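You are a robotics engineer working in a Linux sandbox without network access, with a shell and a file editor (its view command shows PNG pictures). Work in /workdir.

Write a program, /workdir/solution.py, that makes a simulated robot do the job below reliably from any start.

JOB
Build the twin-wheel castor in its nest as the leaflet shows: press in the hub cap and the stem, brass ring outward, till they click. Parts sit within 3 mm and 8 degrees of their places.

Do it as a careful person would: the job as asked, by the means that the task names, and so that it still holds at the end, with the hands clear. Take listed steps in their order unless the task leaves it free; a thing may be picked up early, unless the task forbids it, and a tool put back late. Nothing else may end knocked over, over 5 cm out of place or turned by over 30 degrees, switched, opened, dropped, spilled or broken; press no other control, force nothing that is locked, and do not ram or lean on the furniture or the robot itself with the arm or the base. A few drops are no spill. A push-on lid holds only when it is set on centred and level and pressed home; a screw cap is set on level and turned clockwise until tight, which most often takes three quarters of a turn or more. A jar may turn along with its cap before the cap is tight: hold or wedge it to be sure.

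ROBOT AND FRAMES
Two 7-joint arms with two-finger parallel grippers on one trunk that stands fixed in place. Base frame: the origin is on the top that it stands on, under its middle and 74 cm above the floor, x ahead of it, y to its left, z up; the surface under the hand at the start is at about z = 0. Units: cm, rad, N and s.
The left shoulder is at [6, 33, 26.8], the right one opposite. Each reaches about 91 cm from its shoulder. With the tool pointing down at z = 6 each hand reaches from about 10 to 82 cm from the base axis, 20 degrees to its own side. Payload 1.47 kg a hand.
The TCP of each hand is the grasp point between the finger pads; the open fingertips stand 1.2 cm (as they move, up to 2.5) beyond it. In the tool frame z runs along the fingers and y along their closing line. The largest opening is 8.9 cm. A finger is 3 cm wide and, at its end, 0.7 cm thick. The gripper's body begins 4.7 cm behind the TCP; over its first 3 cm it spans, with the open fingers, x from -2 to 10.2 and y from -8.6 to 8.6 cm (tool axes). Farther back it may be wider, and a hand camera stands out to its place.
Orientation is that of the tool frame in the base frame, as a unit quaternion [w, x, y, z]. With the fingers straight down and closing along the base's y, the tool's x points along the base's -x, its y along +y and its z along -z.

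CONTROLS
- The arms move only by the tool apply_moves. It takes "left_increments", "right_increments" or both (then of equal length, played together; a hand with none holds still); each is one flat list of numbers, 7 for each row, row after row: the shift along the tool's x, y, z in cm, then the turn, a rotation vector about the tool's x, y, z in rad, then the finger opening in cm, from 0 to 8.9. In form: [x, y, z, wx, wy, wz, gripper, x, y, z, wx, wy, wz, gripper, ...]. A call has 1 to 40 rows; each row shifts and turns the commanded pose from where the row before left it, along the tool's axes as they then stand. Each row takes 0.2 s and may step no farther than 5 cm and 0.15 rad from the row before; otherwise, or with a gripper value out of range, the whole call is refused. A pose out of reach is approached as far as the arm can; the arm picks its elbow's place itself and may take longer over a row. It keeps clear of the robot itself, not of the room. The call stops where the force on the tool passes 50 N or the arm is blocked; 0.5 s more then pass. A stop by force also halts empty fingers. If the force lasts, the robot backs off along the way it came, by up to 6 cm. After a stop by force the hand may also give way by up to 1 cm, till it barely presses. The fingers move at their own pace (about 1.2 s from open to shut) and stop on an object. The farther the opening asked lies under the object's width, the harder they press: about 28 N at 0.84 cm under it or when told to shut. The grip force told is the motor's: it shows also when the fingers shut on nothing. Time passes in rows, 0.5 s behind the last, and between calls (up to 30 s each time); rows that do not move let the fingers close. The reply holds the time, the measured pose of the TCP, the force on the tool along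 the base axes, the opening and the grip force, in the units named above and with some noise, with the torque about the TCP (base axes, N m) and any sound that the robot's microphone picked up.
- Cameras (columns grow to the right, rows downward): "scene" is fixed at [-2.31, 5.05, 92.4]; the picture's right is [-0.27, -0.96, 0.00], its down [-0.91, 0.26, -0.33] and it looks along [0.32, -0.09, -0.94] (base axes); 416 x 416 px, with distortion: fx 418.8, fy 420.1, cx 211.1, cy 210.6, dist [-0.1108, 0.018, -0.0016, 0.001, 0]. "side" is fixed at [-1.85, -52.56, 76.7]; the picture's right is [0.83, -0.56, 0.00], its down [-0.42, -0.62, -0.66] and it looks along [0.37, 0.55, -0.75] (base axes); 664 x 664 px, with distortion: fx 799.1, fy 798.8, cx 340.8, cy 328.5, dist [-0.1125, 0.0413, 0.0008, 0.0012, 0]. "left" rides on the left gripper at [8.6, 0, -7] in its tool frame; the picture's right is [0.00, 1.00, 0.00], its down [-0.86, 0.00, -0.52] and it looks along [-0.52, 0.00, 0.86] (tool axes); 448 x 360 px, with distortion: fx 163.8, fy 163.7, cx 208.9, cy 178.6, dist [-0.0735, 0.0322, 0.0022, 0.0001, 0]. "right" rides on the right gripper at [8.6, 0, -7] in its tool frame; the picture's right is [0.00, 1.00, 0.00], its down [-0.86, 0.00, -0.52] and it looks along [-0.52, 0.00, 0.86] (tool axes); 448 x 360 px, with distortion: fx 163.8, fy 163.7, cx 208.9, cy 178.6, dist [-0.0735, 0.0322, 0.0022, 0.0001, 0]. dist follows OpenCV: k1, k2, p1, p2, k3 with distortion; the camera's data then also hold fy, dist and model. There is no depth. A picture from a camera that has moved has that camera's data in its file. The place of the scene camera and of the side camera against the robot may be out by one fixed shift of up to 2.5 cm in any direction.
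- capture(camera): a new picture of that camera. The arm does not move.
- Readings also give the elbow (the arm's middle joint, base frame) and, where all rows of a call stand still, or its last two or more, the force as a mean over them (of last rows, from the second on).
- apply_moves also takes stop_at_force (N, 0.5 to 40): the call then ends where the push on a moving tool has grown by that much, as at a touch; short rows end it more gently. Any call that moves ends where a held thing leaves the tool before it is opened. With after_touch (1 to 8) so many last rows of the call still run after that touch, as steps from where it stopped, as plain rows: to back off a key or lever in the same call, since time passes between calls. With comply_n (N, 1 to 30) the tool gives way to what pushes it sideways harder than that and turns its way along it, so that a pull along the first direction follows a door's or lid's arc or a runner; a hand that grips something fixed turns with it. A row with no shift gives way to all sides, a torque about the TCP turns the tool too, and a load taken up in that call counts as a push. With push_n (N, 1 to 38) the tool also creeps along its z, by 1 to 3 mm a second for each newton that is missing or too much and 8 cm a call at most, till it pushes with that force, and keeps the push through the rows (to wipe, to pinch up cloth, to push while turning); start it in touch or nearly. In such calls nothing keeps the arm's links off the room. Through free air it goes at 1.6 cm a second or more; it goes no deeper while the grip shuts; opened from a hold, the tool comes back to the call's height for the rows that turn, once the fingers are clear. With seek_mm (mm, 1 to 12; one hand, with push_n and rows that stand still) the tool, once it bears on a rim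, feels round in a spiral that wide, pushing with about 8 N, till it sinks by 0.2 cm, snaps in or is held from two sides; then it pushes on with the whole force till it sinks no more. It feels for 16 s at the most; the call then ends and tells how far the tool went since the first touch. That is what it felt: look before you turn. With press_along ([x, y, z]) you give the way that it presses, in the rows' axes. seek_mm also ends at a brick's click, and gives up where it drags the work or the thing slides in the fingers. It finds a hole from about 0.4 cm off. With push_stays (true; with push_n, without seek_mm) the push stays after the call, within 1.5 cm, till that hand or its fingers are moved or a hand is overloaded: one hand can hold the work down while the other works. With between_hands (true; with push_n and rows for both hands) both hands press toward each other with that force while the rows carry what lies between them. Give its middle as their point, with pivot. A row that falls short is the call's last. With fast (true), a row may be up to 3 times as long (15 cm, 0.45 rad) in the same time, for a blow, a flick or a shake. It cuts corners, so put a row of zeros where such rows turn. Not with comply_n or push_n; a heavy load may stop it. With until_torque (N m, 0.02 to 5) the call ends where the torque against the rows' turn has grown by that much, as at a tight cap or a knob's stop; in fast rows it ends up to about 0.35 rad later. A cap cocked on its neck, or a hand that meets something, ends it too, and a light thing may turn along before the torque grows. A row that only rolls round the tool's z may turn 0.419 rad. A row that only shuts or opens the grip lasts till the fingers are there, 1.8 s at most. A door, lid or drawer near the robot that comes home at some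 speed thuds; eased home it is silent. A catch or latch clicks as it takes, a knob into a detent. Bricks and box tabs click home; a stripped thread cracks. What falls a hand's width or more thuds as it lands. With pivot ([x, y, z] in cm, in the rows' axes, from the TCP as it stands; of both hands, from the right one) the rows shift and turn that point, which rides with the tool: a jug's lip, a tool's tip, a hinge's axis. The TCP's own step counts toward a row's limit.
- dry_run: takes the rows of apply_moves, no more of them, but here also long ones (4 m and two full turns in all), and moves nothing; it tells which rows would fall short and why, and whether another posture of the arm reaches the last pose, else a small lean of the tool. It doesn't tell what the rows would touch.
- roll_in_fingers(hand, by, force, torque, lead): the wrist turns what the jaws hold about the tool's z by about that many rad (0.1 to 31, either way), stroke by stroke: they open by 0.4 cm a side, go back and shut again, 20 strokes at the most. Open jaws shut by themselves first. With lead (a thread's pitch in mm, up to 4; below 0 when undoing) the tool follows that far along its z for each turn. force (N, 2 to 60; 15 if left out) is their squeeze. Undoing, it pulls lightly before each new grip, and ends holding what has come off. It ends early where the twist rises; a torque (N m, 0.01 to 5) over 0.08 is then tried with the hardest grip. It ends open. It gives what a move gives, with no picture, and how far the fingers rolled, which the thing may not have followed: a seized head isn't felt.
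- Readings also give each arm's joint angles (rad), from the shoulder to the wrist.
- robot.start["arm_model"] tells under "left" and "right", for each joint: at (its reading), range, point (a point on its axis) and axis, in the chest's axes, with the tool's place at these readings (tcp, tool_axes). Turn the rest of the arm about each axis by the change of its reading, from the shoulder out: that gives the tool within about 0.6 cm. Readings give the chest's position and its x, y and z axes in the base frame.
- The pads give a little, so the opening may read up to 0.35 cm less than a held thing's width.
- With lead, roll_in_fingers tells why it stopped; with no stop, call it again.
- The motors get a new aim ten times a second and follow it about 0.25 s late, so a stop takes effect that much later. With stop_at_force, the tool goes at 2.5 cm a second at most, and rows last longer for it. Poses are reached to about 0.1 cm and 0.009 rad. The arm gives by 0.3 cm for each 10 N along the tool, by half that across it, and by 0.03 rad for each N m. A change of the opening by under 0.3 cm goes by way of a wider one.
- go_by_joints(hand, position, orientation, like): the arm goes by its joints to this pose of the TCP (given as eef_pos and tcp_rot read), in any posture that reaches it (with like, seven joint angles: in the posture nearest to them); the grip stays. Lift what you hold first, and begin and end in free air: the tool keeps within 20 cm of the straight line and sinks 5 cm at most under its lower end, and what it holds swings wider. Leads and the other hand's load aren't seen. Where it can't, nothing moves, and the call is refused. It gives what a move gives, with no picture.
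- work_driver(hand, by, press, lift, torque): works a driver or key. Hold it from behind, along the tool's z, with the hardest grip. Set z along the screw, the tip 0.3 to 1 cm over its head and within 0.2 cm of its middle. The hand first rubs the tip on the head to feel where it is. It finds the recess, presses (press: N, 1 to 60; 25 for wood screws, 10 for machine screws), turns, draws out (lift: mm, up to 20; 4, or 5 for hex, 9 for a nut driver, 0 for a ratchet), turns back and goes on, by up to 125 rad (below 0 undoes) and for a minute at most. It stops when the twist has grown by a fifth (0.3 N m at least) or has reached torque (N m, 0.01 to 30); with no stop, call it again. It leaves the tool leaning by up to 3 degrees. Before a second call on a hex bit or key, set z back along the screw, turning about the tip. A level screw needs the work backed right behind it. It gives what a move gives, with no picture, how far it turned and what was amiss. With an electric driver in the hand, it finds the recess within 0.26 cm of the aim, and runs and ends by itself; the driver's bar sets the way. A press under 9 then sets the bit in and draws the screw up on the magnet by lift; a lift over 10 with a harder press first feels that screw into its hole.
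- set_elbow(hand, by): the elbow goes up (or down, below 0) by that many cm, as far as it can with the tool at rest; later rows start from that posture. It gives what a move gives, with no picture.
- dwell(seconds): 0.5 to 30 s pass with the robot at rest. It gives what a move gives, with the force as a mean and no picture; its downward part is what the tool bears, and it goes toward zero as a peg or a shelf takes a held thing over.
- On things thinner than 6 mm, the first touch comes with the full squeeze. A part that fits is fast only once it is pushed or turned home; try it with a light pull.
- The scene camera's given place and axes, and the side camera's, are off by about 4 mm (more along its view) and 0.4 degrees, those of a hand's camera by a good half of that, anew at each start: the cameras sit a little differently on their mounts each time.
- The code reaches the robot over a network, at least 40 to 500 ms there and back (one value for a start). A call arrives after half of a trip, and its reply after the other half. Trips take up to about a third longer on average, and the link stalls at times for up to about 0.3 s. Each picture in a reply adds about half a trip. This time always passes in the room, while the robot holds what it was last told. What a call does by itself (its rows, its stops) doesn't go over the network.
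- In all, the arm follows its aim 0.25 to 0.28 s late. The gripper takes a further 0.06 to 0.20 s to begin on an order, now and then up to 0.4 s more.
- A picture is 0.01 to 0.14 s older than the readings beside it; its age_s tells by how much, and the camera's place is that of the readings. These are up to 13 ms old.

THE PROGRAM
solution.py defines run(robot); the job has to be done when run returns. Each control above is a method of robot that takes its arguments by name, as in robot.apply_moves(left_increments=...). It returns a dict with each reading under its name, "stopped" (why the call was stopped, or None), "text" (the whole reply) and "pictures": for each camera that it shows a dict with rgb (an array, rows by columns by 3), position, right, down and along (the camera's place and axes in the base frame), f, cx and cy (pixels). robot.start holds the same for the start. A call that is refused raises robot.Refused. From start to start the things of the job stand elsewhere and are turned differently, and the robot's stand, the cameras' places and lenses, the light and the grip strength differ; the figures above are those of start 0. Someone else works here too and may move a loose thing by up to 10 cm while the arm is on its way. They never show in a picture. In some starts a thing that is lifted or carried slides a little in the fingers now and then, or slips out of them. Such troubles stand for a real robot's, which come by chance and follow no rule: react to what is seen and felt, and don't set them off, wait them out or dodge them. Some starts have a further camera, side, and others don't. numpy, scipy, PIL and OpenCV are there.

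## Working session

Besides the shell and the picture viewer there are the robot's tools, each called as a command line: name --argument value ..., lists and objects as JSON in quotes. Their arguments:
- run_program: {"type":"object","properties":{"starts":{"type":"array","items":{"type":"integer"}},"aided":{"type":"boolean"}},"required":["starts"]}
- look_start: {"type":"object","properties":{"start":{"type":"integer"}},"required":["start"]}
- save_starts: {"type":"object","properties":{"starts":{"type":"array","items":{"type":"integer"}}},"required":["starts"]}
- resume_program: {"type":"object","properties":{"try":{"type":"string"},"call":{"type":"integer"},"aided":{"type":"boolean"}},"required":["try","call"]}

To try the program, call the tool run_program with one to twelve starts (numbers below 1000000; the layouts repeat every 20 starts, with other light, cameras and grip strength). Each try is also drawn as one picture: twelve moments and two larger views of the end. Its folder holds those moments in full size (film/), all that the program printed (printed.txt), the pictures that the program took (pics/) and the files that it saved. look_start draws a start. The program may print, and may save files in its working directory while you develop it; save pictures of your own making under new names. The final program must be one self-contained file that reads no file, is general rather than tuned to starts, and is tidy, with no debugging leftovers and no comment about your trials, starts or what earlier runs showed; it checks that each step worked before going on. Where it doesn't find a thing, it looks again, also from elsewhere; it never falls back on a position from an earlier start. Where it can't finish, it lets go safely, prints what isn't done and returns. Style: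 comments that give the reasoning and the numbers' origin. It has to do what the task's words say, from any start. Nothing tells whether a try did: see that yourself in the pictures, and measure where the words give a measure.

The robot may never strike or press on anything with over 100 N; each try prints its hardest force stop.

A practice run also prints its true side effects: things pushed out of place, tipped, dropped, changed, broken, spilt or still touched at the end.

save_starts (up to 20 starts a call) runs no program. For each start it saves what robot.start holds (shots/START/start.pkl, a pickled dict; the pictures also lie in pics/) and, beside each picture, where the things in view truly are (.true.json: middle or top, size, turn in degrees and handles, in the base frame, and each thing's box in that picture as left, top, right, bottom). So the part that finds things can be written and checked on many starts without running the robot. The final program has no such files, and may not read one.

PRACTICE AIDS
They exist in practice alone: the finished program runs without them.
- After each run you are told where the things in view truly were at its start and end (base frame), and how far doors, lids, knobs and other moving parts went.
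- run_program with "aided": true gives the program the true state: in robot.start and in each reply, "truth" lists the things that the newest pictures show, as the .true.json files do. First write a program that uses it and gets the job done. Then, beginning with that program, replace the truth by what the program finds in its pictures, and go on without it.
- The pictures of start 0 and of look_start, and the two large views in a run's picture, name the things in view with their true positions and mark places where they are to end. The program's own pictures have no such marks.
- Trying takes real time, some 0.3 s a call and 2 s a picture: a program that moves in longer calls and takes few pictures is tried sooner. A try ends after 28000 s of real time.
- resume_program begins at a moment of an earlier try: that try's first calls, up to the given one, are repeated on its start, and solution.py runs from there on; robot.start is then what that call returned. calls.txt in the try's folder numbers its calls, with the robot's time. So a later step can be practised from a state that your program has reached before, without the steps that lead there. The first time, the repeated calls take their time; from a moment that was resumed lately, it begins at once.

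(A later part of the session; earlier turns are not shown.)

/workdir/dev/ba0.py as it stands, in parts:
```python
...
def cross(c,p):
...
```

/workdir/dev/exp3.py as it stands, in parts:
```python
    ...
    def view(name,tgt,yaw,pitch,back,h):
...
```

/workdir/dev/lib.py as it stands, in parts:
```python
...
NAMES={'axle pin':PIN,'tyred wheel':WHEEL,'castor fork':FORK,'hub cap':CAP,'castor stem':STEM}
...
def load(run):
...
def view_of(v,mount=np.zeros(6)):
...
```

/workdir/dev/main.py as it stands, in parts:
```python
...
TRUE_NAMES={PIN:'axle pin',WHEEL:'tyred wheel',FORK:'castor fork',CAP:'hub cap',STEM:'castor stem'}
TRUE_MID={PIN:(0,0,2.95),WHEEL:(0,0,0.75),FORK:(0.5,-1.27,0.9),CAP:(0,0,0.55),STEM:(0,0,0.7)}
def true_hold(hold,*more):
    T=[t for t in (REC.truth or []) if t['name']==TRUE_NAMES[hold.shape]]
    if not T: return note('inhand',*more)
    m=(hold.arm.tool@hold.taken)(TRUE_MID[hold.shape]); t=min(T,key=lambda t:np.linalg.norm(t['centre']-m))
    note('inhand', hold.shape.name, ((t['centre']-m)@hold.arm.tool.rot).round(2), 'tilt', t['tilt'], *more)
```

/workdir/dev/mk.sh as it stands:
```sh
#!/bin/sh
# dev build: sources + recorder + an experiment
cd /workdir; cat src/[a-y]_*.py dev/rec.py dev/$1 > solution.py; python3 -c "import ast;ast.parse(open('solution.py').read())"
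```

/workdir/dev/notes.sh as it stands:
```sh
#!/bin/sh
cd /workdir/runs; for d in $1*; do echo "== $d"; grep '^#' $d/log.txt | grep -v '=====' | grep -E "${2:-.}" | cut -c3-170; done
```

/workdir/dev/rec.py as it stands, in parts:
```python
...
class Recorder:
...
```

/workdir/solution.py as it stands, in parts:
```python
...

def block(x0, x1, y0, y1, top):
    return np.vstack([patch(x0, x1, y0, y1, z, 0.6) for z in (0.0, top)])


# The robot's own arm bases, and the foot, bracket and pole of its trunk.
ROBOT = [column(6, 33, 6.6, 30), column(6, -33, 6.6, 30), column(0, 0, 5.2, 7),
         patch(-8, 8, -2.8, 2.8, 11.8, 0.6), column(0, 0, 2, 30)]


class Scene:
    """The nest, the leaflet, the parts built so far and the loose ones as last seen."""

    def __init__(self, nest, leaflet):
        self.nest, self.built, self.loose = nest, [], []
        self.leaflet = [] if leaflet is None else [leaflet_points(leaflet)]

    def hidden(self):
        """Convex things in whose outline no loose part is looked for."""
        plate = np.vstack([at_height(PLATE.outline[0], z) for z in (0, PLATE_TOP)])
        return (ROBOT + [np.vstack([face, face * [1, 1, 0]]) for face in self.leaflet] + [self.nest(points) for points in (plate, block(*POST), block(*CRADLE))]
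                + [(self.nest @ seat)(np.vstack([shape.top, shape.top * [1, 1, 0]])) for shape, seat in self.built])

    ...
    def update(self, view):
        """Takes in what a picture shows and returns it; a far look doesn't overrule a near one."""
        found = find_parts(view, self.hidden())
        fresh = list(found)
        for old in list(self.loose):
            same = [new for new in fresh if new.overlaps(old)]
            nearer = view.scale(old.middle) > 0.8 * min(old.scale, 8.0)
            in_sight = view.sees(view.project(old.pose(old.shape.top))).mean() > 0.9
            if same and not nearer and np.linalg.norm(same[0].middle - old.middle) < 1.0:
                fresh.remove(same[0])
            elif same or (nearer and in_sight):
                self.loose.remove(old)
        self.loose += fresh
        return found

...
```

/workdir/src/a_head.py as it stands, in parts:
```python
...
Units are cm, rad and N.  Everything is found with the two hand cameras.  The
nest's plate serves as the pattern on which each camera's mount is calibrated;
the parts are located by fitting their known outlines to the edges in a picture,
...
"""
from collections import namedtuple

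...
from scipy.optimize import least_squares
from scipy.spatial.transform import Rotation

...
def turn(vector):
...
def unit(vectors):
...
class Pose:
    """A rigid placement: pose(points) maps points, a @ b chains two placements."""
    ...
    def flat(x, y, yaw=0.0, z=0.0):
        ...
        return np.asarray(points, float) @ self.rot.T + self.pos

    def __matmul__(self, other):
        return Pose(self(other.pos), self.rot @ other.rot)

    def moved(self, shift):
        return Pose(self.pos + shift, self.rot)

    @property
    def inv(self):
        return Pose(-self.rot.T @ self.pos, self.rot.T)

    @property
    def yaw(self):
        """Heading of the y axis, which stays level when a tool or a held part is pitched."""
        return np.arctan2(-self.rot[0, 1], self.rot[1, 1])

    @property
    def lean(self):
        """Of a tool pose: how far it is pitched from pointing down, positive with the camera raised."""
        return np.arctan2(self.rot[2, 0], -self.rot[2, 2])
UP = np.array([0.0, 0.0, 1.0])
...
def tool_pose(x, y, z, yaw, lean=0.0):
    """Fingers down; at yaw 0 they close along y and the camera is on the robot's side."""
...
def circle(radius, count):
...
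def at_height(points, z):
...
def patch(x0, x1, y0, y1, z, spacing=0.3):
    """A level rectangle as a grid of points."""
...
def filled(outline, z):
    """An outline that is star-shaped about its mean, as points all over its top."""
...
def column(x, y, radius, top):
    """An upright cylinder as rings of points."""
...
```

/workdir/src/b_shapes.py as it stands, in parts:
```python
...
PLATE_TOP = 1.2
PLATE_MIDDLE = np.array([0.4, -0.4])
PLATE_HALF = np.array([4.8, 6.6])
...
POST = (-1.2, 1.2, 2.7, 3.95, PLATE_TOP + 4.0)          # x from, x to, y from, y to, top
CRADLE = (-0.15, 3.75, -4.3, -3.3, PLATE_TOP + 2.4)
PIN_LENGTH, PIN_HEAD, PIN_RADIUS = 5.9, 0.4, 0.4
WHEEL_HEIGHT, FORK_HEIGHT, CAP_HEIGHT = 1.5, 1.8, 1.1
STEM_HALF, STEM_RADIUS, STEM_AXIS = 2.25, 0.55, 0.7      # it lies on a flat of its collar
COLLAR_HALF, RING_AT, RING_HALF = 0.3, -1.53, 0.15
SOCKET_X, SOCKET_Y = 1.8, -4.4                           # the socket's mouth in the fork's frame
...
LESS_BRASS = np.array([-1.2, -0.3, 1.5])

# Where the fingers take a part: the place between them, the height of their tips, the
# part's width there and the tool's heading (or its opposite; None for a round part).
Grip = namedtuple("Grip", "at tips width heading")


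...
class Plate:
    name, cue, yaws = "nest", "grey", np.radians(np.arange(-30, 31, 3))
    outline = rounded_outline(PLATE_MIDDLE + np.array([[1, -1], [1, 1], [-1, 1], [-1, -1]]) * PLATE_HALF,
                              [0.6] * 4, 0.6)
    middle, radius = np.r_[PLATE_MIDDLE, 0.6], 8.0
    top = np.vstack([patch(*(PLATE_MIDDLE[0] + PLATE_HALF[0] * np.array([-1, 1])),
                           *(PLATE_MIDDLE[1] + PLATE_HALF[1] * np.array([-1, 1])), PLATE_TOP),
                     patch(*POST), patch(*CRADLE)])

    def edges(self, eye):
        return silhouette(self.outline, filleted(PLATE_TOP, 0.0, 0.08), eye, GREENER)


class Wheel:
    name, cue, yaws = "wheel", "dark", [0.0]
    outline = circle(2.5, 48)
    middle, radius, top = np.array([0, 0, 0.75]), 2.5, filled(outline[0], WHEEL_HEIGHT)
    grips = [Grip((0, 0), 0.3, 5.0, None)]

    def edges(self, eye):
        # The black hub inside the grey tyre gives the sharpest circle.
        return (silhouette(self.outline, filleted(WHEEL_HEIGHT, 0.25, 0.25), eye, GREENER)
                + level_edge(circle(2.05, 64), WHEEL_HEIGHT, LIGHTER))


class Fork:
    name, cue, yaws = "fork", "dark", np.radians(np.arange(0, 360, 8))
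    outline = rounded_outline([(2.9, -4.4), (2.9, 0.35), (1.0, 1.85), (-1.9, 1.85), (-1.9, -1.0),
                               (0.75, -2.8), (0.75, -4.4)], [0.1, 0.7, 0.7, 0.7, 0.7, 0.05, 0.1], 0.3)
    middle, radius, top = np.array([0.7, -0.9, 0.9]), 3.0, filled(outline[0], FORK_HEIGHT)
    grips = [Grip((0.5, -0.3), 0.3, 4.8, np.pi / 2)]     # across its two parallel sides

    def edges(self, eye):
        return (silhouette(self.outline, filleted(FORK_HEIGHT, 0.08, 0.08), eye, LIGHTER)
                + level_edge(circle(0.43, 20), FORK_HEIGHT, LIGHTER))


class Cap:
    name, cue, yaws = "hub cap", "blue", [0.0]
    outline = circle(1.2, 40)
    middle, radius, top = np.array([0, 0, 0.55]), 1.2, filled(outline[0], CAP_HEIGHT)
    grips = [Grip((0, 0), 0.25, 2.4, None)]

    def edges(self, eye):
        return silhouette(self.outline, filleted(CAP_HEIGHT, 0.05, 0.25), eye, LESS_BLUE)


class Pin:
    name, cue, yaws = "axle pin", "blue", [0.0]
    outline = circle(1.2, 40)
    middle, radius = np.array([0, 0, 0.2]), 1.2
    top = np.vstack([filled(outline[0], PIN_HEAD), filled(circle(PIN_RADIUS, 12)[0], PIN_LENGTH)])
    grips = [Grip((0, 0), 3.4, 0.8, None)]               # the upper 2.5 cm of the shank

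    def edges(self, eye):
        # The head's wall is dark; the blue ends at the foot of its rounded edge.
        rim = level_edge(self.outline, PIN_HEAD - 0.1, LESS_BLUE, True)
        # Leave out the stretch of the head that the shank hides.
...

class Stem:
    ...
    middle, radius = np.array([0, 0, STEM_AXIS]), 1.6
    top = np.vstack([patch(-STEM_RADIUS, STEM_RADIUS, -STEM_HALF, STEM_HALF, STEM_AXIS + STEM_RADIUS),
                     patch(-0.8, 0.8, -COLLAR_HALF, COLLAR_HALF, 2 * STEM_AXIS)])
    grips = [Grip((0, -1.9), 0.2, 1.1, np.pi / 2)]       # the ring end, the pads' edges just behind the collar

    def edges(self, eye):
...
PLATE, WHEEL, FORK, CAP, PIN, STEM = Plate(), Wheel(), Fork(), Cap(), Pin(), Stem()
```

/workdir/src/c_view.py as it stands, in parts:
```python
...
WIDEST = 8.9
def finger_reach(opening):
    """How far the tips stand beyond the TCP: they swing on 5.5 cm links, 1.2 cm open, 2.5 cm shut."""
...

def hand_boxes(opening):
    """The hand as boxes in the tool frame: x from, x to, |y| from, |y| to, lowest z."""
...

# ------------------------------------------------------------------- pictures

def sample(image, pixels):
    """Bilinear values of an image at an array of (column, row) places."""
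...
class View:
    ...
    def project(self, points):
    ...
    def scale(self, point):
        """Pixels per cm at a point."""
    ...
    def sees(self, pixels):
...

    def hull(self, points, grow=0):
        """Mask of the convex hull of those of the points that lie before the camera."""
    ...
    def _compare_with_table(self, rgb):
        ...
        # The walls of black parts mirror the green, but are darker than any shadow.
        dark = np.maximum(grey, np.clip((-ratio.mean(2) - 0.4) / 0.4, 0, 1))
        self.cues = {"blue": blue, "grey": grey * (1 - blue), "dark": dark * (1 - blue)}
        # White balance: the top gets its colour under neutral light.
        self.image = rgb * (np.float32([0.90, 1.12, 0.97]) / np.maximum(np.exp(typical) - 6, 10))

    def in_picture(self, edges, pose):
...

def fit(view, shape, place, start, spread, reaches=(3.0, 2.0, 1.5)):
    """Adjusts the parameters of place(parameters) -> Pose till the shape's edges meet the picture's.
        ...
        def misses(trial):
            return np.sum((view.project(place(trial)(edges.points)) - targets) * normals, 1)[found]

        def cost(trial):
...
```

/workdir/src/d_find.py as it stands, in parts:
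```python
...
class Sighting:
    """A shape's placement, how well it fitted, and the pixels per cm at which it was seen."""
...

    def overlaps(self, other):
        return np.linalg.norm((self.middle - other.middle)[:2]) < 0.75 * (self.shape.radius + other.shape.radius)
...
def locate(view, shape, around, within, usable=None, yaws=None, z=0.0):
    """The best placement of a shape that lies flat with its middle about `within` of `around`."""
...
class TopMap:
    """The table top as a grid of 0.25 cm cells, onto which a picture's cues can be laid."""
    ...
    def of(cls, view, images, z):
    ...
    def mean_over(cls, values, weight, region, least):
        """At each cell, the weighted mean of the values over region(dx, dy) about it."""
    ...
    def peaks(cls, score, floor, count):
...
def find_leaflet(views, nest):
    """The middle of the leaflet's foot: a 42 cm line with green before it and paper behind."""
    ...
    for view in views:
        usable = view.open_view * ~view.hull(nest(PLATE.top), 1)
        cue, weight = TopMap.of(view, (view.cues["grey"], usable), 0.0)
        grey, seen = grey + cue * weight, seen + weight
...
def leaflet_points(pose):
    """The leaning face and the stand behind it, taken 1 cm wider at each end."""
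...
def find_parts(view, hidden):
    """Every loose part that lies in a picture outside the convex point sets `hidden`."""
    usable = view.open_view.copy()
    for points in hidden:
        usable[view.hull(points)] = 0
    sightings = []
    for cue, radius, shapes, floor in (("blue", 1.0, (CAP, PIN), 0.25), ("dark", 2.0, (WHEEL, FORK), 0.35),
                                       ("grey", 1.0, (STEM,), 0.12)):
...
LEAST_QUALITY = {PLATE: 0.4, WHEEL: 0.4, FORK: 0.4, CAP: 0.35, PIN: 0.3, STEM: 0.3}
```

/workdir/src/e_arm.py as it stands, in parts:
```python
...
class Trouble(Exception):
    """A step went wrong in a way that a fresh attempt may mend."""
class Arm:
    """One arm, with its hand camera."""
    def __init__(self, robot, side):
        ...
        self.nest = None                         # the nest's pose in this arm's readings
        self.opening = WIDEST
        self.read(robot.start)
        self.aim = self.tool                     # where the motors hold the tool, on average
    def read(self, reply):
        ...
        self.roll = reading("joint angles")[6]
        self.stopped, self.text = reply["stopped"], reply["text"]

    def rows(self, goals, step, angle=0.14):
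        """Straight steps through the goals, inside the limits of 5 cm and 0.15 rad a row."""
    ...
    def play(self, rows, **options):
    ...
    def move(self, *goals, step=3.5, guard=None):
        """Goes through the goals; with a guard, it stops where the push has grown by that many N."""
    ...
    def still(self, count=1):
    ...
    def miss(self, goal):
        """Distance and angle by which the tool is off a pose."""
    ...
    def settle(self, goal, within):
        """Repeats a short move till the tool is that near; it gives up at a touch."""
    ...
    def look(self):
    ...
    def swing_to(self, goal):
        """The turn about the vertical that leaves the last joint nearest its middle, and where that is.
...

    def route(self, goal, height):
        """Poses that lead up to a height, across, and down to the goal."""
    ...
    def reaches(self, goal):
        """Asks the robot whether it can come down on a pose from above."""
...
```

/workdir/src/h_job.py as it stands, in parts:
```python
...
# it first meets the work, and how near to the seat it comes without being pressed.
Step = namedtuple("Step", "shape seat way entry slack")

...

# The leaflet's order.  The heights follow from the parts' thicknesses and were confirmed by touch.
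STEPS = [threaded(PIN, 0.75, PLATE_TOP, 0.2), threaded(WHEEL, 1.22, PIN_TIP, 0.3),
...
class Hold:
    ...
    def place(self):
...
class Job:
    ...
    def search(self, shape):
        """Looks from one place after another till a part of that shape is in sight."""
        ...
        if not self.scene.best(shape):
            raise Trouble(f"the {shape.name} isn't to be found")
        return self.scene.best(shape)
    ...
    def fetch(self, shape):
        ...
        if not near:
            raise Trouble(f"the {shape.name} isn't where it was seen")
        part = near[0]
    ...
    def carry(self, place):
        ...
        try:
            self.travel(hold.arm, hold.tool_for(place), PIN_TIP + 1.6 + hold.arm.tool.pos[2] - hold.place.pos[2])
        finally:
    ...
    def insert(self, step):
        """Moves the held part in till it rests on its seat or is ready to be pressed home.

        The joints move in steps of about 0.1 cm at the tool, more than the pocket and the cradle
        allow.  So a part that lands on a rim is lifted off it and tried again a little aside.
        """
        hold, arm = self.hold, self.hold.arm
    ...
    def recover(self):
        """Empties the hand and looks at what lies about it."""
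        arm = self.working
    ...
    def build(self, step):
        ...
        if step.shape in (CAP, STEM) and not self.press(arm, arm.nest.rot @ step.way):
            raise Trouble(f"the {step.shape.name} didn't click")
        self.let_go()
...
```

```bash
cd /workdir; for s in 16 2 4 9; do echo == $s; python3 - <<E
import re
L=open('runs/019_start$s/log.txt').read().split('\n'); t0=None
for i,l in enumerate(L):
    m=re.search(r' t([0-9.]+) p',l)
    if m: t=float(m[1])
    if l.startswith('# took'): t0=t; i0=i; name=l[7:16]
    if 'left the tool' in l or 'heard' in l:
        print(name,'took at',t0,[ (re.search(r'(\d+r) ',x)[1] if re.search(r'(\d+r) ',x) else x.split()[1], round(float(re.search(r' t([0-9.]+) p',x)[1])-t0,1), re.search(r' w([0-9.]+)',x)[1]) for x in L[i0:i+1] if re.search(r' t([0-9.]+) p',x)], l[l.index('j7'):][8:60], l.split('|')[-1][:60] if '|' in l else '')
E
done; grep -h -m1 -A3 'left the tool' runs/019_start2/calls.txt | cut -c1-400
```

```text
== 16
stem righ took at 296.5 [('9r', 3.0, '0.0')]  STOP  the held thing left the tool; the commanded p 
wheel rig took at 426.1 [('13r', 3.3, '0.0')] STOP  the held thing left the tool; the commanded po 
== 2
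stem righ took at 286.7 [('11r', 2.7, '0.0')]  STOP  the held thing left the tool; the commanded p 
fork left took at 391.5 [('12r', 2.5, '0.0')] STOP  the held thing left the tool; the commanded po 
== 4
axle pin  took at 108.9 [('10r', 4.1, '0.0')]  STOP  the held thing left the tool; the commanded p 
== 9
fork left took at 162.6 [('12r', 3.4, '0.01')]  STOP  the held thing left the tool; the commanded p 
```

```bash
cd /workdir; dev/notes.sh 018 seated | grep -v == | sort | awk '{k=$2; a[k]=a[k] " | " substr($0, index($0,"["))} END{for(k in a) print k, a[k]}' | tr -s ' '; cd dev; cat > t_sag.py <<'E'
from lib import *
from multiprocessing import Pool
MID={PIN:(0,0,2.95),WHEEL:(0,0,0.75),FORK:(0.5,-1.27,0.9),CAP:(0,0,0.55),STEM:(0,0,0.7)}
SH={s.name:s for s in MID}
def pairs(run):
    d=load(run); ref=None
    for i,r in enumerate(d['views']):
        s=r['side']; rd=r['reading']
        if r['tag'] not in SH or rd[s+'_finger_force']<10 or rd[s+'_width']<0.5: ref=None; continue
        sh=SH[r['tag']]; v=view_of(r,d['mounts'][s]); T=[t for t in r['truth'] if NAMES.get(t['name']) is sh]
        if not T: continue
        t=min(T,key=lambda t:np.linalg.norm(t['centre']-v.tool([0,0,2])))
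        if ref is None:
            yaw=v.tool.yaw-(1 if s=='left' else -1)*np.pi/2
            g=locate(v,sh,np.array(t['centre']),0.6,yaws=[yaw]); taken=v.tool.inv@Pose.flat(*g.pose.pos[:2],yaw)
            ref=(v,taken,v.tool.inv(t['centre']))
        else: yield sh,ref[0],v,ref[1],v.tool.inv(t['centre'])-ref[2],t['tilt'],f'{run} {i}'
def sag(sh,v,taken,guesses,**k):
    return max([fit(v,sh,lambda s:(v.tool@taken).moved(-s[0]*UP),[g],[0.5],**k) for g in guesses],key=lambda r:r[1])
def one(run):
    out=[]
    for sh,v0,v,taken,true,tilt,tag in pairs(run):
        row=[]
        for k in ({},{'swell':True}):
            a=sag(sh,v0,taken,[0],**k); b=sag(sh,v,taken,np.arange(0,1.3,0.3),**k); row+=[b[0][0]-a[0][0],a[1],b[1]]
        out.append((sh.name,true[2],tilt,*row,tag))
    return out
if __name__=='__main__':
    runs=[f.split('/')[-2] for f in glob.glob('/workdir/runs/01[789]_*/views.pkl')]
    res=sum(Pool(2).map(one,runs),[])
    for n in SH:
        R=[r for r in res if r[0]==n]; still=np.array([r[3:9] for r in R if abs(r[1])<0.13 and r[2]%90 in(0,1,89)])
        print(n,len(still))
        for k in (0,3): print('   sag',np.percentile(still[:,k],[0,10,50,90,100]).round(2),'agree0',np.percentile(still[:,k+1],[0,50]).round(2),'agree',np.percentile(still[:,k+2],[0,10,50]).round(2))
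        for r in R:
            if not(abs(r[1])<0.13 and r[2]%90 in(0,1,89)): print('   moved',np.round(r[1:9],2),r[9])
E
cd ..; python3 - <<'E'
p='src/c_view.py'; s=open(p).read()
s=s.replace("reaches=(3.0, 2.0, 1.5)):","reaches=(3.0, 2.0, 1.5), swell=False):")
s=s.replace("""            return np.sum((view.project(place(trial)(edges.points)) - targets) * normals, 1)[found]
""","""            miss = np.sum((view.project(place(trial)(edges.points)) - targets) * normals, 1)[found]
            return miss - np.clip(miss.mean(), -0.7, 0.7) * swell
""")
open(p,'w').write(s)
E
cd dev; time python3 t_sag.py
```

```text
wheel | [ 0. -0.04] 0.61 | [ 0. -0.11] 0.77 | [ 0.02 -0.02] 0.75 | [ 0.03 -0.01] 0.89 | [ 0.03 -0.06] 0.64 | [ 0.06 -0.05] 0.73 | [ 0.08 -0.01] 0.6 | [-0.01 0.1 ] 0.66 | [-0.01 -0.01] 0.66 | [-0.01 -0.07] 0.78 | [-0.02 -0.01] 0.72 | [-0.06 0.02] 0.45 | [-0.06 0.03] 0.43 | [-0.06 -0.07] 0.76 | [0.03 0. ] 0.66 | [0.05 0.02] 0.78
axle | [ 0.01 -0.02] 1.0 | [ 0.03 -0.02] 1.0 | [ 0.05 -0.01] 1.0 | [ 0.05 -0.01] 1.0 | [ 0.06 -0.1 ] 0.79 | [-0.04 -0.02] 1.0 | [-0.06 -0.03] 1.0 | [0. 0.07] 1.0 | [0.06 0.08] 0.91
hub | [ 0.07 -0.02] 1.0 | [ 0.08 -0.03] 1.0 | [ 0.09 -0.03] 1.0 | [0.03 0.03] 1.0 | [0.07 0.04] 1.0 | [0.09 0.03] 1.0
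stem | [-0.06 0.26] 0.4 | [-0.13 0.18] 0.27 | [-0.16 0.19] 0.38 | [-0.16 0.2 ] 0.35 | [0.04 0.22] 0.46
fork | [ 0.01 -0.11] 0.62 | [ 0.04 -0.1 ] 0.55 | [ 0.05 -0.17] 0.68 | [ 0.06 -0. ] 0.71 | [ 0.06 -0.02] 0.62 | [-0.07 -0.14] 0.69 | [0.04 0.07] 0.55
axle pin 22
   sag [-0.09  0.    0.08  0.14  0.21] agree0 [0.89 1.  ] agree [0.65 0.67 0.91]
   sag [-0.01  0.01  0.11  0.26  0.27] agree0 [0.96 1.  ] agree [0.7  0.78 0.93]
   moved [0.2  0.   0.28 1.   1.   0.33 1.   1.  ] 018_start7 10
   moved [0.59 1.   0.4  1.   0.72 0.49 1.   0.87] 019_start2 62
   moved [0.43 1.   0.36 1.   0.75 0.5  1.   0.8 ] 017_start2 10
   moved [0.42 2.   0.23 1.   1.   0.32 1.   1.  ] 017_start2 11
   moved [0.44 2.   0.48 1.   0.57 0.6  1.   0.6 ] 017_start2 12
wheel 51
   sag [-0.02 -0.01 -0.01  0.    0.02] agree0 [0.62 0.87] agree [0.68 0.74 0.79]
   sag [-0.04 -0.01 -0.01  0.    0.02] agree0 [0.65 0.92] agree [0.69 0.73 0.78]
   moved [0.29 0.   0.26 0.7  0.91 0.26 0.75 0.89] 019_start2 43
fork 19
   sag [-0.03 -0.01 -0.    0.01  0.01] agree0 [0.69 0.8 ] agree [0.64 0.71 0.8 ]
   sag [-0.04 -0.03 -0.01  0.01  0.01] agree0 [0.7  0.82] agree [0.62 0.73 0.8 ]
   moved [ 0.13 94.    0.87  0.89  0.28  0.81  0.84  0.29] 018_start4 25
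   moved [  1.54 108.     1.44   0.84   0.44   1.43   0.88   0.44] 019_start4 45
hub cap 24
   sag [-0.03 -0.    0.02  0.07  0.13] agree0 [0.76 1.  ] agree [0.54 0.64 0.88]
   sag [-0.02 -0.    0.02  0.07  0.14] agree0 [0.88 1.  ] agree [0.72 0.84 0.92]
   moved [0.3  0.   0.36 0.96 0.86 0.36 0.96 0.86] 019_start2 54
stem 19
   sag [-0.05 -0.01  0.01  0.07  0.15] agree0 [0.   0.35] agree [0.   0.26 0.44]
   sag [-0.03 -0.    0.02  0.09  0.86] agree0 [0.   0.41] agree [0.   0.27 0.47]
   moved [ 2.32  5.   -0.17  0.41  0.   -0.11  0.41  0.  ] 019_start4 80
real	1m7.810s
user	1m58.109s
sys	0m1.525s
```

```bash
cd /workdir; python3 - <<'E'
p='src/c_view.py'; s=open(p).read()
s=s.replace("reaches=(3.0, 2.0, 1.5), swell=False):","reaches=(3.0, 2.0, 1.5)):")
s=s.replace("""            miss = np.sum((view.project(place(trial)(edges.points)) - targets) * normals, 1)[found]
            return miss - np.clip(miss.mean(), -0.7, 0.7) * swell
""","""            return np.sum((view.project(place(trial)(edges.points)) - targets) * normals, 1)[found]
""")
open(p,'w').write(s)
E
cat > dev/x8.py <<'E'

def note(*a): REC.note(*a)
def run(robot):
    global REC
    REC = Recorder(robot); job = Job(robot)
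    note([ (j['range']) for j in robot.start['arm_model']['left']['joints']] if 'joints' in robot.start['arm_model']['left'] else str(robot.start['arm_model']['left'])[:900])
    for arm in job.arms:
        arm.move(*arm.route(tool_pose(28, 42*arm.sign, 31, arm.sign*np.pi/2),31))
    for arm in job.arms:
        for x,y in ((22,14),(36,16),(30,30),(42,32),(24,-4)):
            y*=arm.sign; az=np.arctan2(y-arm.shoulder[1],x-6)
            arm.move(*arm.route(tool_pose(x,y,31,az+np.pi),31))
            line=f'{arm.side[0]} {x},{y} j7 {arm.roll:.2f} '
            for lean,z in ((-0.6,3),(1.0,3),(1.4,5)):
                line+=f' {lean}:'+''.join('.#'[arm.reaches(tool_pose(x,y,z,az+np.pi+arm.sign*np.radians(d),lean))] for d in range(-150,151,30))
            note(line)
        arm.move(*arm.route(tool_pose(28, 42*arm.sign, 31, arm.sign*np.pi/2),31))
E
dev/mk.sh x8.py
```

```text
(no output)
```

run_program --starts '[0]' --aided true

```text
start 0: the program ran to its end; ended at 91 s after 344 calls; force stops 0; side effects: none; picture: runs/020_start0/film.png
truly, at the start (base frame, cm): axle pin middle [21.0, 4.9, 3.0], turned -33.0 degrees; tyred wheel middle [34.5, 5.7, 0.8], turned 59.0 degrees; tyred wheel middle [35.1, -17.9, 0.8], turned 167.0 degrees; castor fork middle [32.5, 16.7, 0.9], turned 112.0 degrees; hub cap middle [30.0, -29.6, 0.6], turned 143.0 degrees; castor stem middle [28.6, -24.1, 0.7], turned 3.0 degrees; leaflet middle [60.0, 1.8, 13.3], turned -85.0 degrees
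truly, at the end (base frame, cm): axle pin middle [21.0, 4.9, 3.0], turned -33.0 degrees; tyred wheel middle [34.5, 5.7, 0.8], turned 59.0 degrees; tyred wheel middle [35.1, -17.9, 0.8], turned 167.0 degrees; castor fork middle [32.5, 16.7, 0.9], turned 112.0 degrees; hub cap middle [30.0, -29.6, 0.6], turned 143.0 degrees; castor stem middle [28.6, -24.1, 0.7], turned 3.0 degrees
```

```bash
cd /workdir; grep '^#' runs/020_start0/log.txt | cut -c1-700
```

```text
# {'at': [0.56671, -0.16825, 0.12409, 1.93505, 0.02112, 1.37357, -2.45725], 'range': [[-3.05433, 3.05433], [-2.02458, 2.05949], [-3.05433, 3.05433], [-0.05236, 3.15905], [-3.05433, 3.05433], [-1.65806, 3.10669], [-3.05433, 3.05433]], 'point': [[6.0, 33.0, 0.0], [6.0, 33.0, 0.0], [1.86, 35.63, 28.89], [5.84, 32.33, 29.76], [32.93, 9.99, 30.65], [32.93, 9.99, 30.65], [38.81, 5.19, 20.95]], 'axis': [[0.0, 0.0, -1.0], [0.5368, 0.8437, 0.0], [0.1413, -0.0899, -0.9859], [0.6357, 0.7717, 0.0207], [-0.7595, 0.6204, 0.1958], [0.6326, 0.7745, 0.0], [0.0, 0.0, 1.0]], 'slides': [False, False, False, False, False, False, False], 'tcp': [38.81, 5.19, 5.97], 'tool_axes': [[-1.0, 0.0005, 0.0], [0.0005, 1.0,
# l 22,14 j7 -0.61  -0.6:.#########. 1.0:####...#### 1.4:####...#.##
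# l 36,16 j7 -0.41  -0.6:########### 1.0:#####.##### 1.4:#####.#####
# l 30,30 j7 -0.41  -0.6:.#########. 1.0:####...#### 1.4:####...####
# l 42,32 j7 -0.26  -0.6:########### 1.0:#####.##### 1.4:#####.#####
# l 24,-4 j7 -0.45  -0.6:########### 1.0:#######.### 1.4:#####.#.#.#
# r 22,-14 j7 -0.28  -0.6:.#########. 1.0:####...#### 1.4:####...#.##
# r 36,-16 j7 -0.12  -0.6:########### 1.0:#####.##### 1.4:#####..####
# r 30,-30 j7 -0.05  -0.6:.#########. 1.0:####...#### 1.4:####...####
# r 42,-32 j7 -0.02  -0.6:########### 1.0:#####.##### 1.4:#####.#####
# r 24,4 j7 -0.13  -0.6:########### 1.0:#######.#.# 1.4:#####.#.#..
```

```bash
cd /workdir; cp -r src /tmp/src_018; python3 - <<'E'
p='src/a_head.py'; s=open(p).read()
s+='''

def block(x0, x1, y0, y1, top):
    """An upright box as layers of points."""
    return np.vstack([patch(x0, x1, y0, y1, z, 0.45) for z in np.linspace(0, top, 6)])


def solid(outline, height):
    """Both faces of an upright prism as points."""
    return np.vstack([filled(outline, 0.0), filled(outline, height)])


def rod(start, end, count):
    return np.linspace(start, end, count)
'''
s=s.replace('''def rod(start, end, count):
    return np.linspace(start, end, count)
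''','').rstrip()+'\n'
open(p,'w').write(s)

p='src/b_shapes.py'; s=open(p).read()
s=s.replace('''# Where the fingers take a part: the place between them, the height of their tips, the
# part's width there and the tool's heading (or its opposite; None for a round part).
Grip = namedtuple("Grip", "at tips width heading")
''','''# How the fingers take a part: the point between the pads, the part's width there, the tool's
# headings for the left arm and the right (None: any), and how far off the pads' middle the point may be.
Grip = namedtuple("Grip", "at width headings play")
ACROSS, LENGTHWISE = (np.pi / 2, -np.pi / 2), (0.0, np.pi)

# Points of a part that show a cue in any pose, or only where they face the camera.
Mark = namedtuple("Mark", "cue points facing", defaults=[None])
''')
s=s.replace('''    top = np.vstack([patch(*(PLATE_MIDDLE[0] + PLATE_HALF[0] * np.array([-1, 1])),
                           *(PLATE_MIDDLE[1] + PLATE_HALF[1] * np.array([-1, 1])), PLATE_TOP),
                     patch(*POST), patch(*CRADLE)])
''','''    body = np.vstack([patch(*(PLATE_MIDDLE[0] + PLATE_HALF[0] * np.array([-1, 1])),
                            *(PLATE_MIDDLE[1] + PLATE_HALF[1] * np.array([-1, 1])), PLATE_TOP, 0.45),
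                      block(*POST), block(*CRADLE)])
''')
s=s.replace('''    middle, radius, top = np.array([0, 0, 0.75]), 2.5, filled(outline[0], WHEEL_HEIGHT)
    grips = [Grip((0, 0), 0.3, 5.0, None)]
''','''    middle, radius, body = np.array([0, 0, 0.75]), 2.5, solid(outline[0], WHEEL_HEIGHT)
    grip, spare_grips = Grip((0, 0, 0.7), 5.0, None, 0.9), []
    marks = [Mark("black", at_height(circle(1.9, 14)[0], WHEEL_HEIGHT), UP),
             Mark("black", at_height(circle(1.9, 14)[0], 0.0), -UP),
             Mark("dark", at_height(circle(2.4, 14)[0], np.tile([0.2, 1.3], 7)))]
''')
s=s.replace('''    middle, radius, top = np.array([0.7, -0.9, 0.9]), 3.0, filled(outline[0], FORK_HEIGHT)
    grips = [Grip((0.5, -0.3), 0.3, 4.8, np.pi / 2)]     # across its two parallel sides
''','''    middle, radius, body = np.array([0.7, -0.9, 0.9]), 3.0, solid(outline[0], FORK_HEIGHT)
    grip = Grip((0.5, -0.3, 0.7), 4.8, ACROSS, 0.9)      # on its two parallel sides
    spare_grips = [Grip((0.8, -1.28, 0.7), 6.25, LENGTHWISE, 0.5), Grip((1.82, -4.4, 0.7), 2.15, ACROSS, 0.0)]
    marks = [Mark("black", at_height((outline[0] - 0.1 * outline[1])[first::4], z)) for first, z in ((0, 0.1), (2, 1.7))]
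''')
s=s.replace('''    middle, radius, top = np.array([0, 0, 0.55]), 1.2, filled(outline[0], CAP_HEIGHT)
    grips = [Grip((0, 0), 0.25, 2.4, None)]
''','''    middle, radius, body = np.array([0, 0, 0.55]), 1.2, solid(outline[0], CAP_HEIGHT)
    grip, spare_grips = Grip((0, 0, 0.65), 2.4, None, 1.0), []
    marks = [Mark("blue", at_height(circle(1.1, 12)[0], z)) for z in (0.1, 0.9)]
    marks += [Mark("blue", at_height(circle(0.15, 3)[0], CAP_HEIGHT), UP),
              Mark("thin", at_height(circle(0.15, 3)[0], 0.0), -UP)]        # its bore
''')
s=s.replace('''    top = np.vstack([filled(outline[0], PIN_HEAD), filled(circle(PIN_RADIUS, 12)[0], PIN_LENGTH)])
    grips = [Grip((0, 0), 3.4, 0.8, None)]               # the upper 2.5 cm of the shank
''','''    body = np.vstack([solid(outline[0], PIN_HEAD), column(0, 0, PIN_RADIUS, PIN_LENGTH)[::5]])
    grip, spare_grips = Grip((0, 0, 3.85), 0.8, None, 0.9), []          # the upper 2.5 cm of the shank
    marks = [Mark("blue", at_height(circle(1.05, 16)[0], np.tile([0.1, 0.3], 8))),
             Mark("thin", np.linspace((0, 0, 1.5), (0, 0, 5.7), 12))]
''')
s=s.replace('''    top = np.vstack([patch(-STEM_RADIUS, STEM_RADIUS, -STEM_HALF, STEM_HALF, STEM_AXIS + STEM_RADIUS),
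                     patch(-0.8, 0.8, -COLLAR_HALF, COLLAR_HALF, 2 * STEM_AXIS)])
    grips = [Grip((0, -1.9), 0.2, 1.1, np.pi / 2)]       # the ring end, the pads' edges just behind the collar
''','''    body = np.vstack([patch(-half, half, -length, length, STEM_AXIS + side * height) for side in (1, -1) for
                      half, length, height in ((STEM_RADIUS, STEM_HALF, STEM_RADIUS), (0.8, COLLAR_HALF, STEM_AXIS))])
    grip = Grip((0, -1.9, 0.65), 1.1, ACROSS, 0.0)       # the ring end, the pads' edges just behind the collar
    spare_grips = [Grip((0, y, 0.65), 1.1, ACROSS, 0.0) for y in (1.9, 2.9, -2.9)]
    spare_grips += [Grip((0, 0, 0.65), 2 * STEM_HALF, LENGTHWISE, 1.0)]
    marks = [Mark("brass", np.array([(0, RING_AT, STEM_AXIS)])),
             Mark("thin", np.linspace((0, -2.1, STEM_AXIS), (0, 2.1, STEM_AXIS), 12))]
''')
open(p,'w').write(s)

p='src/c_view.py'; s=open(p).read()
a=s.index("def hand_boxes"); b=s.index("# ------------------------------------------------------------------- pictures")
s=s[:a]+'''def hand_boxes(opening, shut=None):
    """The hand as boxes in the tool frame: x from, x to, |y| from, |y| to, lowest z.

    With `shut`, the boxes hold all that the fingers sweep as they close to that width.
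    """
    shut = opening if shut is None else shut
    pad, tip = opening / 2, finger_reach(shut)
    return np.array([(-1.5, 1.5, shut / 2, pad + 0.7, tip),          # the thin end of a finger
                     (-1.5, 1.5, pad, pad + 1.4, tip - 0.8),         # the rest of it
                     (-1.5, 1.5, pad, pad + 3.2, tip - 4.2),         # its knuckle
                     (-1.0, 1.0, pad, pad + 5.2, tip - 5.8),         # its link
                     (-2.7, 2.7, 0.0, 5.4, -4.5),                    # body
                     (-3.9, 3.9, 0.0, 5.4, -7.5),
                     (-5.8, 0.0, 0.0, 1.6, -7.9),                    # box on its back
                     (3.0, 11.0, 0.0, 1.7, -6.3),                    # camera
                     (-6.0, 6.0, 0.0, 6.0, -16.0)])                  # wrist


def clearance(tool, boxes, points):
    """Least distance from boxes on the tool to some points; each box reaches back without end."""
    x, y, z = tool.inv(points).T[:, :, None]
    x0, x1, y0, y1, lowest = boxes.T
    gaps = np.stack([np.maximum(x0 - x, x - x1), np.maximum(y0 - abs(y), abs(y) - y1), z - lowest])
    return np.min(np.linalg.norm(np.maximum(gaps, 0), axis=0) + np.minimum(gaps.max(0), 0), initial=9.0)


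def height_of(tool, boxes):
    """How far boxes on the tool are above the table."""
    return min(tool(np.c_[boxes[:, side], np.zeros(len(boxes)), boxes[:, 4]])[:, 2].min() for side in (0, 1))


'''+s[b:]
s=s.replace('''        dark = np.maximum(grey, np.clip((-ratio.mean(2) - 0.4) / 0.4, 0, 1))
        self.cues = {"blue": blue, "grey": grey * (1 - blue), "dark": dark * (1 - blue)}
        # White balance: the top gets its colour under neutral light.
        self.image = rgb * (np.float32([0.90, 1.12, 0.97]) / np.maximum(np.exp(typical) - 6, 10))
''','''        black = np.clip((-ratio.mean(2) - 0.4) / 0.4, 0, 1) * (1 - blue)
        # White balance: the top gets its colour under neutral light.
        self.image = rgb * (np.float32([0.90, 1.12, 0.97]) / np.maximum(np.exp(typical) - 6, 10))
        brass = np.clip((self.image @ np.float32(-LESS_BRASS) / (self.image.mean(2) + 0.1) - 0.1) / 0.3, 0, 1)
        # Bright steel has no colour of its own, but differs from the median of its surroundings.
        thin = np.abs(logs - np.log(cv2.medianBlur(rgb.astype(np.uint8), 23) + 6.0)).max(2)
        self.cues = {"blue": blue, "grey": grey * (1 - blue), "dark": np.maximum(black, grey * (1 - blue)),
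                     "black": black, "brass": brass, "thin": np.clip(thin / 0.2, 0, 1).astype(np.float32)}
''')
s=s.replace('''    def hull(self, points, grow=0):''','''    def clear_of(self, things, grow=0):
        """The open view less the outlines of some convex point sets."""
        usable = self.open_view.copy()
        for points in things:
            usable[self.hull(points, grow)] = 0
        return usable

    def hull(self, points, grow=0):''')
open(p,'w').write(s)

p='src/d_find.py'; s=open(p).read()
s=s.replace("usable = view.open_view * ~view.hull(nest(PLATE.top), 1)\n        cue, weight = TopMap.of(view, (view.cues[\"grey\"], usable), 0.0)","cue, weight = TopMap.of(view, (view.cues[\"grey\"], view.clear_of([nest(PLATE.body)], 1)), 0.0)")
s=s.replace('''    usable = view.open_view.copy()
    for points in hidden:
        usable[view.hull(points)] = 0
    sightings = []
''','''    usable, sightings = view.clear_of(hidden), []
''')
s=s.replace('''    def overlaps(self, other):''','''    @property
    def body(self):
        return self.pose(self.shape.body)

    def overlaps(self, other):''')
s+='''

# ------------------------------------------------------ finding a fallen part

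def colour_spots(views, shape, hidden):
    """Places, at any height up to the top of the work, that have a part's main cue in all views."""
    cue = shape.marks[0].cue
    radius = {"black": 1.5, "blue": 0.7, "brass": 0.3}[cue]
    usable = [view.clear_of(hidden, 2) for view in views]
    heights, scores = np.arange(0.8, 8, 0.7), []
    for z in heights:
        total, weight = np.sum([TopMap.of(view, (view.cues[cue] * clear, clear), z)
                                for view, clear in zip(views, usable)], axis=0)
        # One view alone doesn't tell the height, so it counts less than two that agree.
        scores.append(TopMap.mean_over(total / np.maximum(weight + 0.5, 2), np.ones_like(total),
                                       lambda x, y: np.hypot(x, y) < radius, 1.0))
    scores = np.array(scores) * (TopMap.x > 4)
    return [np.r_[peak, heights[scores[:, TopMap.x[:, 0] == peak[0], TopMap.y[0] == peak[1]].argmax()]]
            for peak in TopMap.peaks(scores.max(0), 0.1, 3)]


def any_pose(views, shape, around, hidden):
    """Breeds random poses till a part's marks fall on their cues in every view; gives a Sighting."""
    cues = []
    for view in views:
        usable = view.clear_of(hidden) > 0
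        cues.append({mark.cue: cv2.GaussianBlur(np.where(usable, view.cues[mark.cue], np.float32(0.4)), (0, 0), 1)
                     for mark in shape.marks})
    anchor = shape.marks[0].points.mean(0)

    def score(places, turns):
        matrices, total = turns.as_matrix(), 0
        for mark in shape.marks:
            points = places[:, None] + np.einsum("nij,kj->nki", matrices, mark.points - anchor)
            for view, images in zip(views, cues):
                values = sample(images[mark.cue], view.project(points)).mean(1)
                if mark.facing is not None:
                    facing = np.sum(matrices @ mark.facing * unit(view.camera.pos - places), 1)
                    values = 0.5 + (values - 0.5) * np.clip(4 * facing, 0, 1)
                total += values
            total += len(views) * np.minimum(points[..., 2].min(1), 0)      # nothing lies in the table
        return total / (len(views) * len(shape.marks))

    def breed(seed):
        random = np.random.default_rng(seed)
        places = around + random.normal(0, 0.4 * shape.radius, (2000, 3))
        turns = Rotation.from_quat(random.normal(size=(2000, 4)))
        for spread in np.geomspace(0.5, 0.03, 18):
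            parents = np.tile(np.argsort(-score(places, turns))[:60], 8)
            change = random.normal(0, spread, (len(parents), 6)) * (np.arange(len(parents)) >= 60)[:, None]
            places, turns = places[parents] + change[:, :3], Rotation.from_rotvec(change[:, 3:]) * turns[parents]
        pose = Pose(places[0], turns[0].as_matrix()) @ Pose(-anchor)
        return Sighting(shape, pose, score(places[:1], turns[:1])[0], views[0].scale(around))

    return max(map(breed, range(5)), key=lambda sighting: sighting.quality)
'''
open(p,'w').write(s)
E
cat > src/g_scene.py <<'E'


# ------------------------------------------------------- what is on the table

# A step: the part, its seat in the nest's frame, the way it goes in, how far before its seat
# it first meets the work, and how near to the seat it comes without being pressed.
Step = namedtuple("Step", "shape seat way entry slack")

PIN_TIP = 0.75 + PIN_LENGTH


def from_above(shape, seat, entry, slack):
    return Step(shape, Pose((0, 0, seat)), -UP, entry - seat, slack)


# The leaflet's order.  The heights follow from the parts' thicknesses and were confirmed by touch.
STEPS = [from_above(PIN, 0.75, PLATE_TOP, 0.2),
         from_above(WHEEL, 1.22, PIN_TIP, 0.3),
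         from_above(FORK, 2.73, PIN_TIP, 0.3),
         from_above(WHEEL, 4.52, PIN_TIP, 0.3),
         from_above(CAP, 6.1, PIN_TIP, 0.3),
         Step(STEM, Pose((SOCKET_X, SOCKET_Y - COLLAR_HALF, 3.63 - STEM_AXIS)), np.array([0.0, 1.0, 0.0]),
              STEM_HALF - COLLAR_HALF, 0.7)]

# The robot's own arm bases, and the foot, bracket and pole of its trunk.
ROBOT = [column(6, 33, 6.6, 30), column(6, -33, 6.6, 30), column(0, 0, 5.2, 7),
         patch(-8, 8, -2.8, 2.8, 11.8, 0.6), column(0, 0, 2, 30)]


class Scene:
    """The nest, the leaflet, how many steps are done, and the loose parts as last seen."""

    def __init__(self, nest, leaflet):
        self.nest, self.leaflet = nest, leaflet_points(leaflet)
        self.done, self.loose = 0, []

    def built(self):
        return [(self.nest @ step.seat)(step.shape.body) for step in STEPS[:self.done]]

    def hidden(self, plate=True):
        """Convex things in whose outline no loose part is looked for."""
        things = ROBOT + [np.vstack([self.leaflet, self.leaflet * [1, 1, 0]])] + self.built()
        things += [self.nest(block(*POST)), self.nest(block(*CRADLE))]
        return things + [self.nest(solid(PLATE.outline[0], PLATE_TOP))] * plate

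    def obstacles(self, but=None):
        return np.vstack(ROBOT + [self.leaflet, self.nest(PLATE.body)] + self.built()
                         + [part.body for part in self.loose if part is not but])

    def update(self, view):
        """Takes in what a picture shows and returns it; a far look doesn't overrule a near one."""
        found = find_parts(view, self.hidden())
        fresh = list(found)
        for old in list(self.loose):
            same = [new for new in fresh if new.overlaps(old)]
            nearer = view.scale(old.middle) > 0.8 * min(old.scale, 8.0)
            in_sight = view.sees(view.project(old.body)).mean() > 0.9
            if same and not nearer and np.linalg.norm(same[0].middle - old.middle) < 1.0:
                fresh.remove(same[0])
            elif same or (nearer and in_sight):
                self.loose.remove(old)
        self.loose += fresh
        return found

    def forget(self, part):
        self.loose = [other for other in self.loose if not other.overlaps(part)]

    def sightings(self, shape):
        """The sightings of a shape, the most convincing first."""
        return sorted((part for part in self.loose if part.shape is shape), key=lambda part: -part.quality)

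    def later_parts(self):
        """The sightings that account for the parts of the steps after the present one."""
        later = [step.shape for step in STEPS[self.done + 1:]]
        return [part for shape in set(later) for part in self.sightings(shape)[:later.count(shape)]]

    def free_spots(self, near):
        """Places on the open table, those with most room round them and near a point first."""
        spots = patch(16, 46, -36, 38, 0.0, 3.0)
        room = cKDTree(self.obstacles()[:, :2]).query(spots[:, :2])[0]
        merit = np.minimum(room, 10) - 0.1 * np.linalg.norm(spots - near, axis=1)
        return [spots[k] for k in np.argsort(-merit) if room[k] > 6]
E
sed -i 's/^from scipy.spatial.transform import Rotation/from scipy.spatial import cKDTree\nfrom scipy.spatial.transform import Rotation/' src/a_head.py
cat > src/h_grasp.py <<'E'


# ------------------------------------------------------------------- grasping

PAD_DEPTH = 0.45                                 # a grip's point lies this far behind the fingertips
MOST_LEAN = 1.35                                 # beyond this the hand's back meets the table

# A way to take a part: the arm, the tool's pose, the opening on the way down and the Grip.
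Plan = namedtuple("Plan", "arm tool opening grip")


def plans(scene, arms, part, grips, leans=(0.0, -0.35), lifts=(0.0,)):
    """Ways to take a part that keep the hand off everything else, best first.

    The grips are in the base frame.  Room round the fingers counts for a way; leaning, an
    off-centre or shallow hold, a long reach and a last joint near its stop count against it.
    """
    obstacles = scene.obstacles(but=part)
    obstacles = obstacles[np.linalg.norm(obstacles - part.middle, axis=1) < 24]
    ranked = []
    for grip in grips:
        yaws = np.radians(np.arange(0, 360, 15)) if grip.headings is None else set(grip.headings)
        for yaw, lean, shift, lift in product(yaws, leans, {0, grip.play, -grip.play}, lifts):
            tool = tool_pose(0, 0, 0, yaw, lean)
            tool = tool.moved(grip.at - tool([shift, 0, finger_reach(grip.width) - PAD_DEPTH]))
            lift = max(lift, 0.12 - height_of(tool, hand_boxes(grip.width)))
            if lift > max(*lifts, 0.3):
                continue
            tool = tool.moved(lift * UP)
            for slack in (1.0, 0.6, 0.35):
                opening = min(grip.width + 2 * slack, WIDEST)
                room = clearance(tool, hand_boxes(opening, grip.width), obstacles)
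                for k, arm in enumerate(arms):
                    roll = abs(arm.swing_to(tool)[1])
                    if room > 0.15 and roll < 2.9 and (grip.headings is None or grip.headings[arm.sign < 0] == yaw):
                        merit = (min(room, 1.2) + slack - 3 * abs(lean) - 0.7 * abs(shift) - 3 * lift
                                 - 0.03 * np.linalg.norm(part.middle[:2] - arm.shoulder) - 0.03 * roll ** 3)
                        ranked.append((merit, Plan(arm, tool, opening, grip)))
    return [plan for _, plan in sorted(ranked, key=lambda entry: -entry[0])]


def reachable(candidates):
    return next((plan for plan in candidates[:15] if plan.arm.reaches(plan.tool)), None)


def placed(part, grip):
    """A grip of a part that lies flat, in the base frame."""
    headings = grip.headings and tuple(part.pose.yaw + heading for heading in grip.headings)
    return grip._replace(at=part.pose(grip.at), headings=headings)


def tilt_of(part):
    """How far a part is tipped over, and the tool's heading at which pitching up would right it."""
    axis = part.pose.rot[:, 1 if part.shape is STEM else 2]
    if part.shape is WHEEL and axis[2] < 0:
        axis = -axis                             # both faces are alike
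    tilt = abs(np.arcsin(axis[2])) if part.shape is STEM else np.arccos(axis[2])
    if part.shape is FORK and tilt > 2.8:
        axis = part.pose.rot[:, 1]               # on its back: over its neck's end, held by its parallel sides
    return tilt, np.arctan2(-axis[1], -axis[0])


def rough_grips(part, yaws):
    """Grips round the middle of a part in any pose, or along the pin's shank."""
    grips = []
    for yaw in yaws:
        across = np.array([-np.sin(yaw), np.cos(yaw), 0.0])
        if part.shape is PIN:
            grips += [Grip(part.pose([0, 0, z]), 2 * PIN_RADIUS, (yaw, yaw), 1.0) for z in (4.6, 3.0)]
        else:
            extent = (part.body - part.middle) @ across
            grips.append(Grip(part.middle + across * (extent.max() + extent.min()) / 2, np.ptp(extent), (yaw, yaw), 1.0))
    return grips


class Hold:
    """A part in the fingers: its pose in the tool frame."""

    def __init__(self, arm, part):
        self.arm, self.shape, self.width = arm, part.shape, arm.width
        self.pose = arm.tool.inv @ part.pose
        self.reference = None

    def measure(self, grip):
        """Refines the pose of a part just taken by its proper grip, and notes how it looks there."""
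        arm, view, before = self.arm, self.arm.look(), self.place
        # The pads centre a part and square it up with the tool; a round one simply counts as squared.
        yaw = arm.tool.yaw - arm.sign * np.pi / 2
        seen = locate(view, self.shape, before(self.shape.middle), 0.5, yaws=[yaw])
        # Along the pads, the look from above and this one err to opposite sides.
        pose = arm.tool.inv @ Pose.flat(*(seen.pose.pos + before.pos)[:2] / 2, yaw)
        self.pose = pose.moved([0, -pose(grip.at)[1], 0])
        self.reference = self.sag_in(view, [0.0])[0]
        note("took", self.shape.name, arm.side, "yaw", round(np.degrees(arm.tool.yaw)), "lean", round(arm.tool.lean, 2), "open", round(arm.opening, 1), "x", self.pose.pos[0].round(2), "near-far", ((seen.pose.pos - before.pos) @ arm.tool.rot)[:2].round(2), "q", round(seen.quality, 2), "w", self.width)  #DEV

    def tool_for(self, place):
        return place @ self.pose.inv

    @property
    def place(self):
        return self.arm.tool @ self.pose

    @property
    def boxes(self):
        """The hand's boxes and one round the part."""
        x, y, z = self.pose(self.shape.body).T
        return np.vstack([hand_boxes(self.width), (x.min(), x.max(), 0, abs(y).max(), z.max())])

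    @property
    def lost(self):
        return self.arm.width < 0.25

    def check(self):
        if self.lost:
            raise Trouble(f"the {self.shape.name} slipped out of the fingers")

    def sag_in(self, view, guesses):
        """How far the part has slid down between the pads, and how well that explains the picture."""
        fits = [fit(view, self.shape, lambda sag: (view.tool @ self.pose).moved(-sag[0] * UP), [guess], [0.5])
                for guess in guesses]
        sag, agreement = max(fits, key=lambda result: result[1])
        return sag[0], agreement

    def sits_square(self):
        """Looks at the part again and allows for a slide; False if it has tipped or hangs by its edge."""
        sag, agreement = self.sag_in(self.arm.look(), np.arange(0, 1.3, 0.3))
        self.check()
        sag -= self.reference
        true_hold(self, "sag", round(sag, 2), round(agreement, 2), "w", self.arm.width)  #DEV
        square = agreement > 0.5 and sag < 0.6
        if square and sag > 0.15:                # less is within what a new background does to the fit
            self.pose = self.pose.moved(-sag * UP @ self.arm.tool.rot)
        return square
E
sed -i 's/^from collections import namedtuple/from collections import namedtuple\nfrom itertools import product/' src/a_head.py
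rm src/h_job.py
cat > src/i_job.py <<'E'


# -------------------------------------------------------------------- the job

HOVER = 11.0                                     # the fingertips then pass 1.3 cm over the finished castor
HIGH = 30.0                                      # they then pass over the leaflet
CARRY = 3.0                                      # a part clears the others, and doesn't fall far if it slips


class Job:
    def __init__(self, robot):
        self.arms = [Arm(robot, "left"), Arm(robot, "right")]
        self.scene = None
        self.working = None                      # the arm that is out over the table
        self.hold = None

    # ---- getting about

    def path(self, arm, goal, floor):
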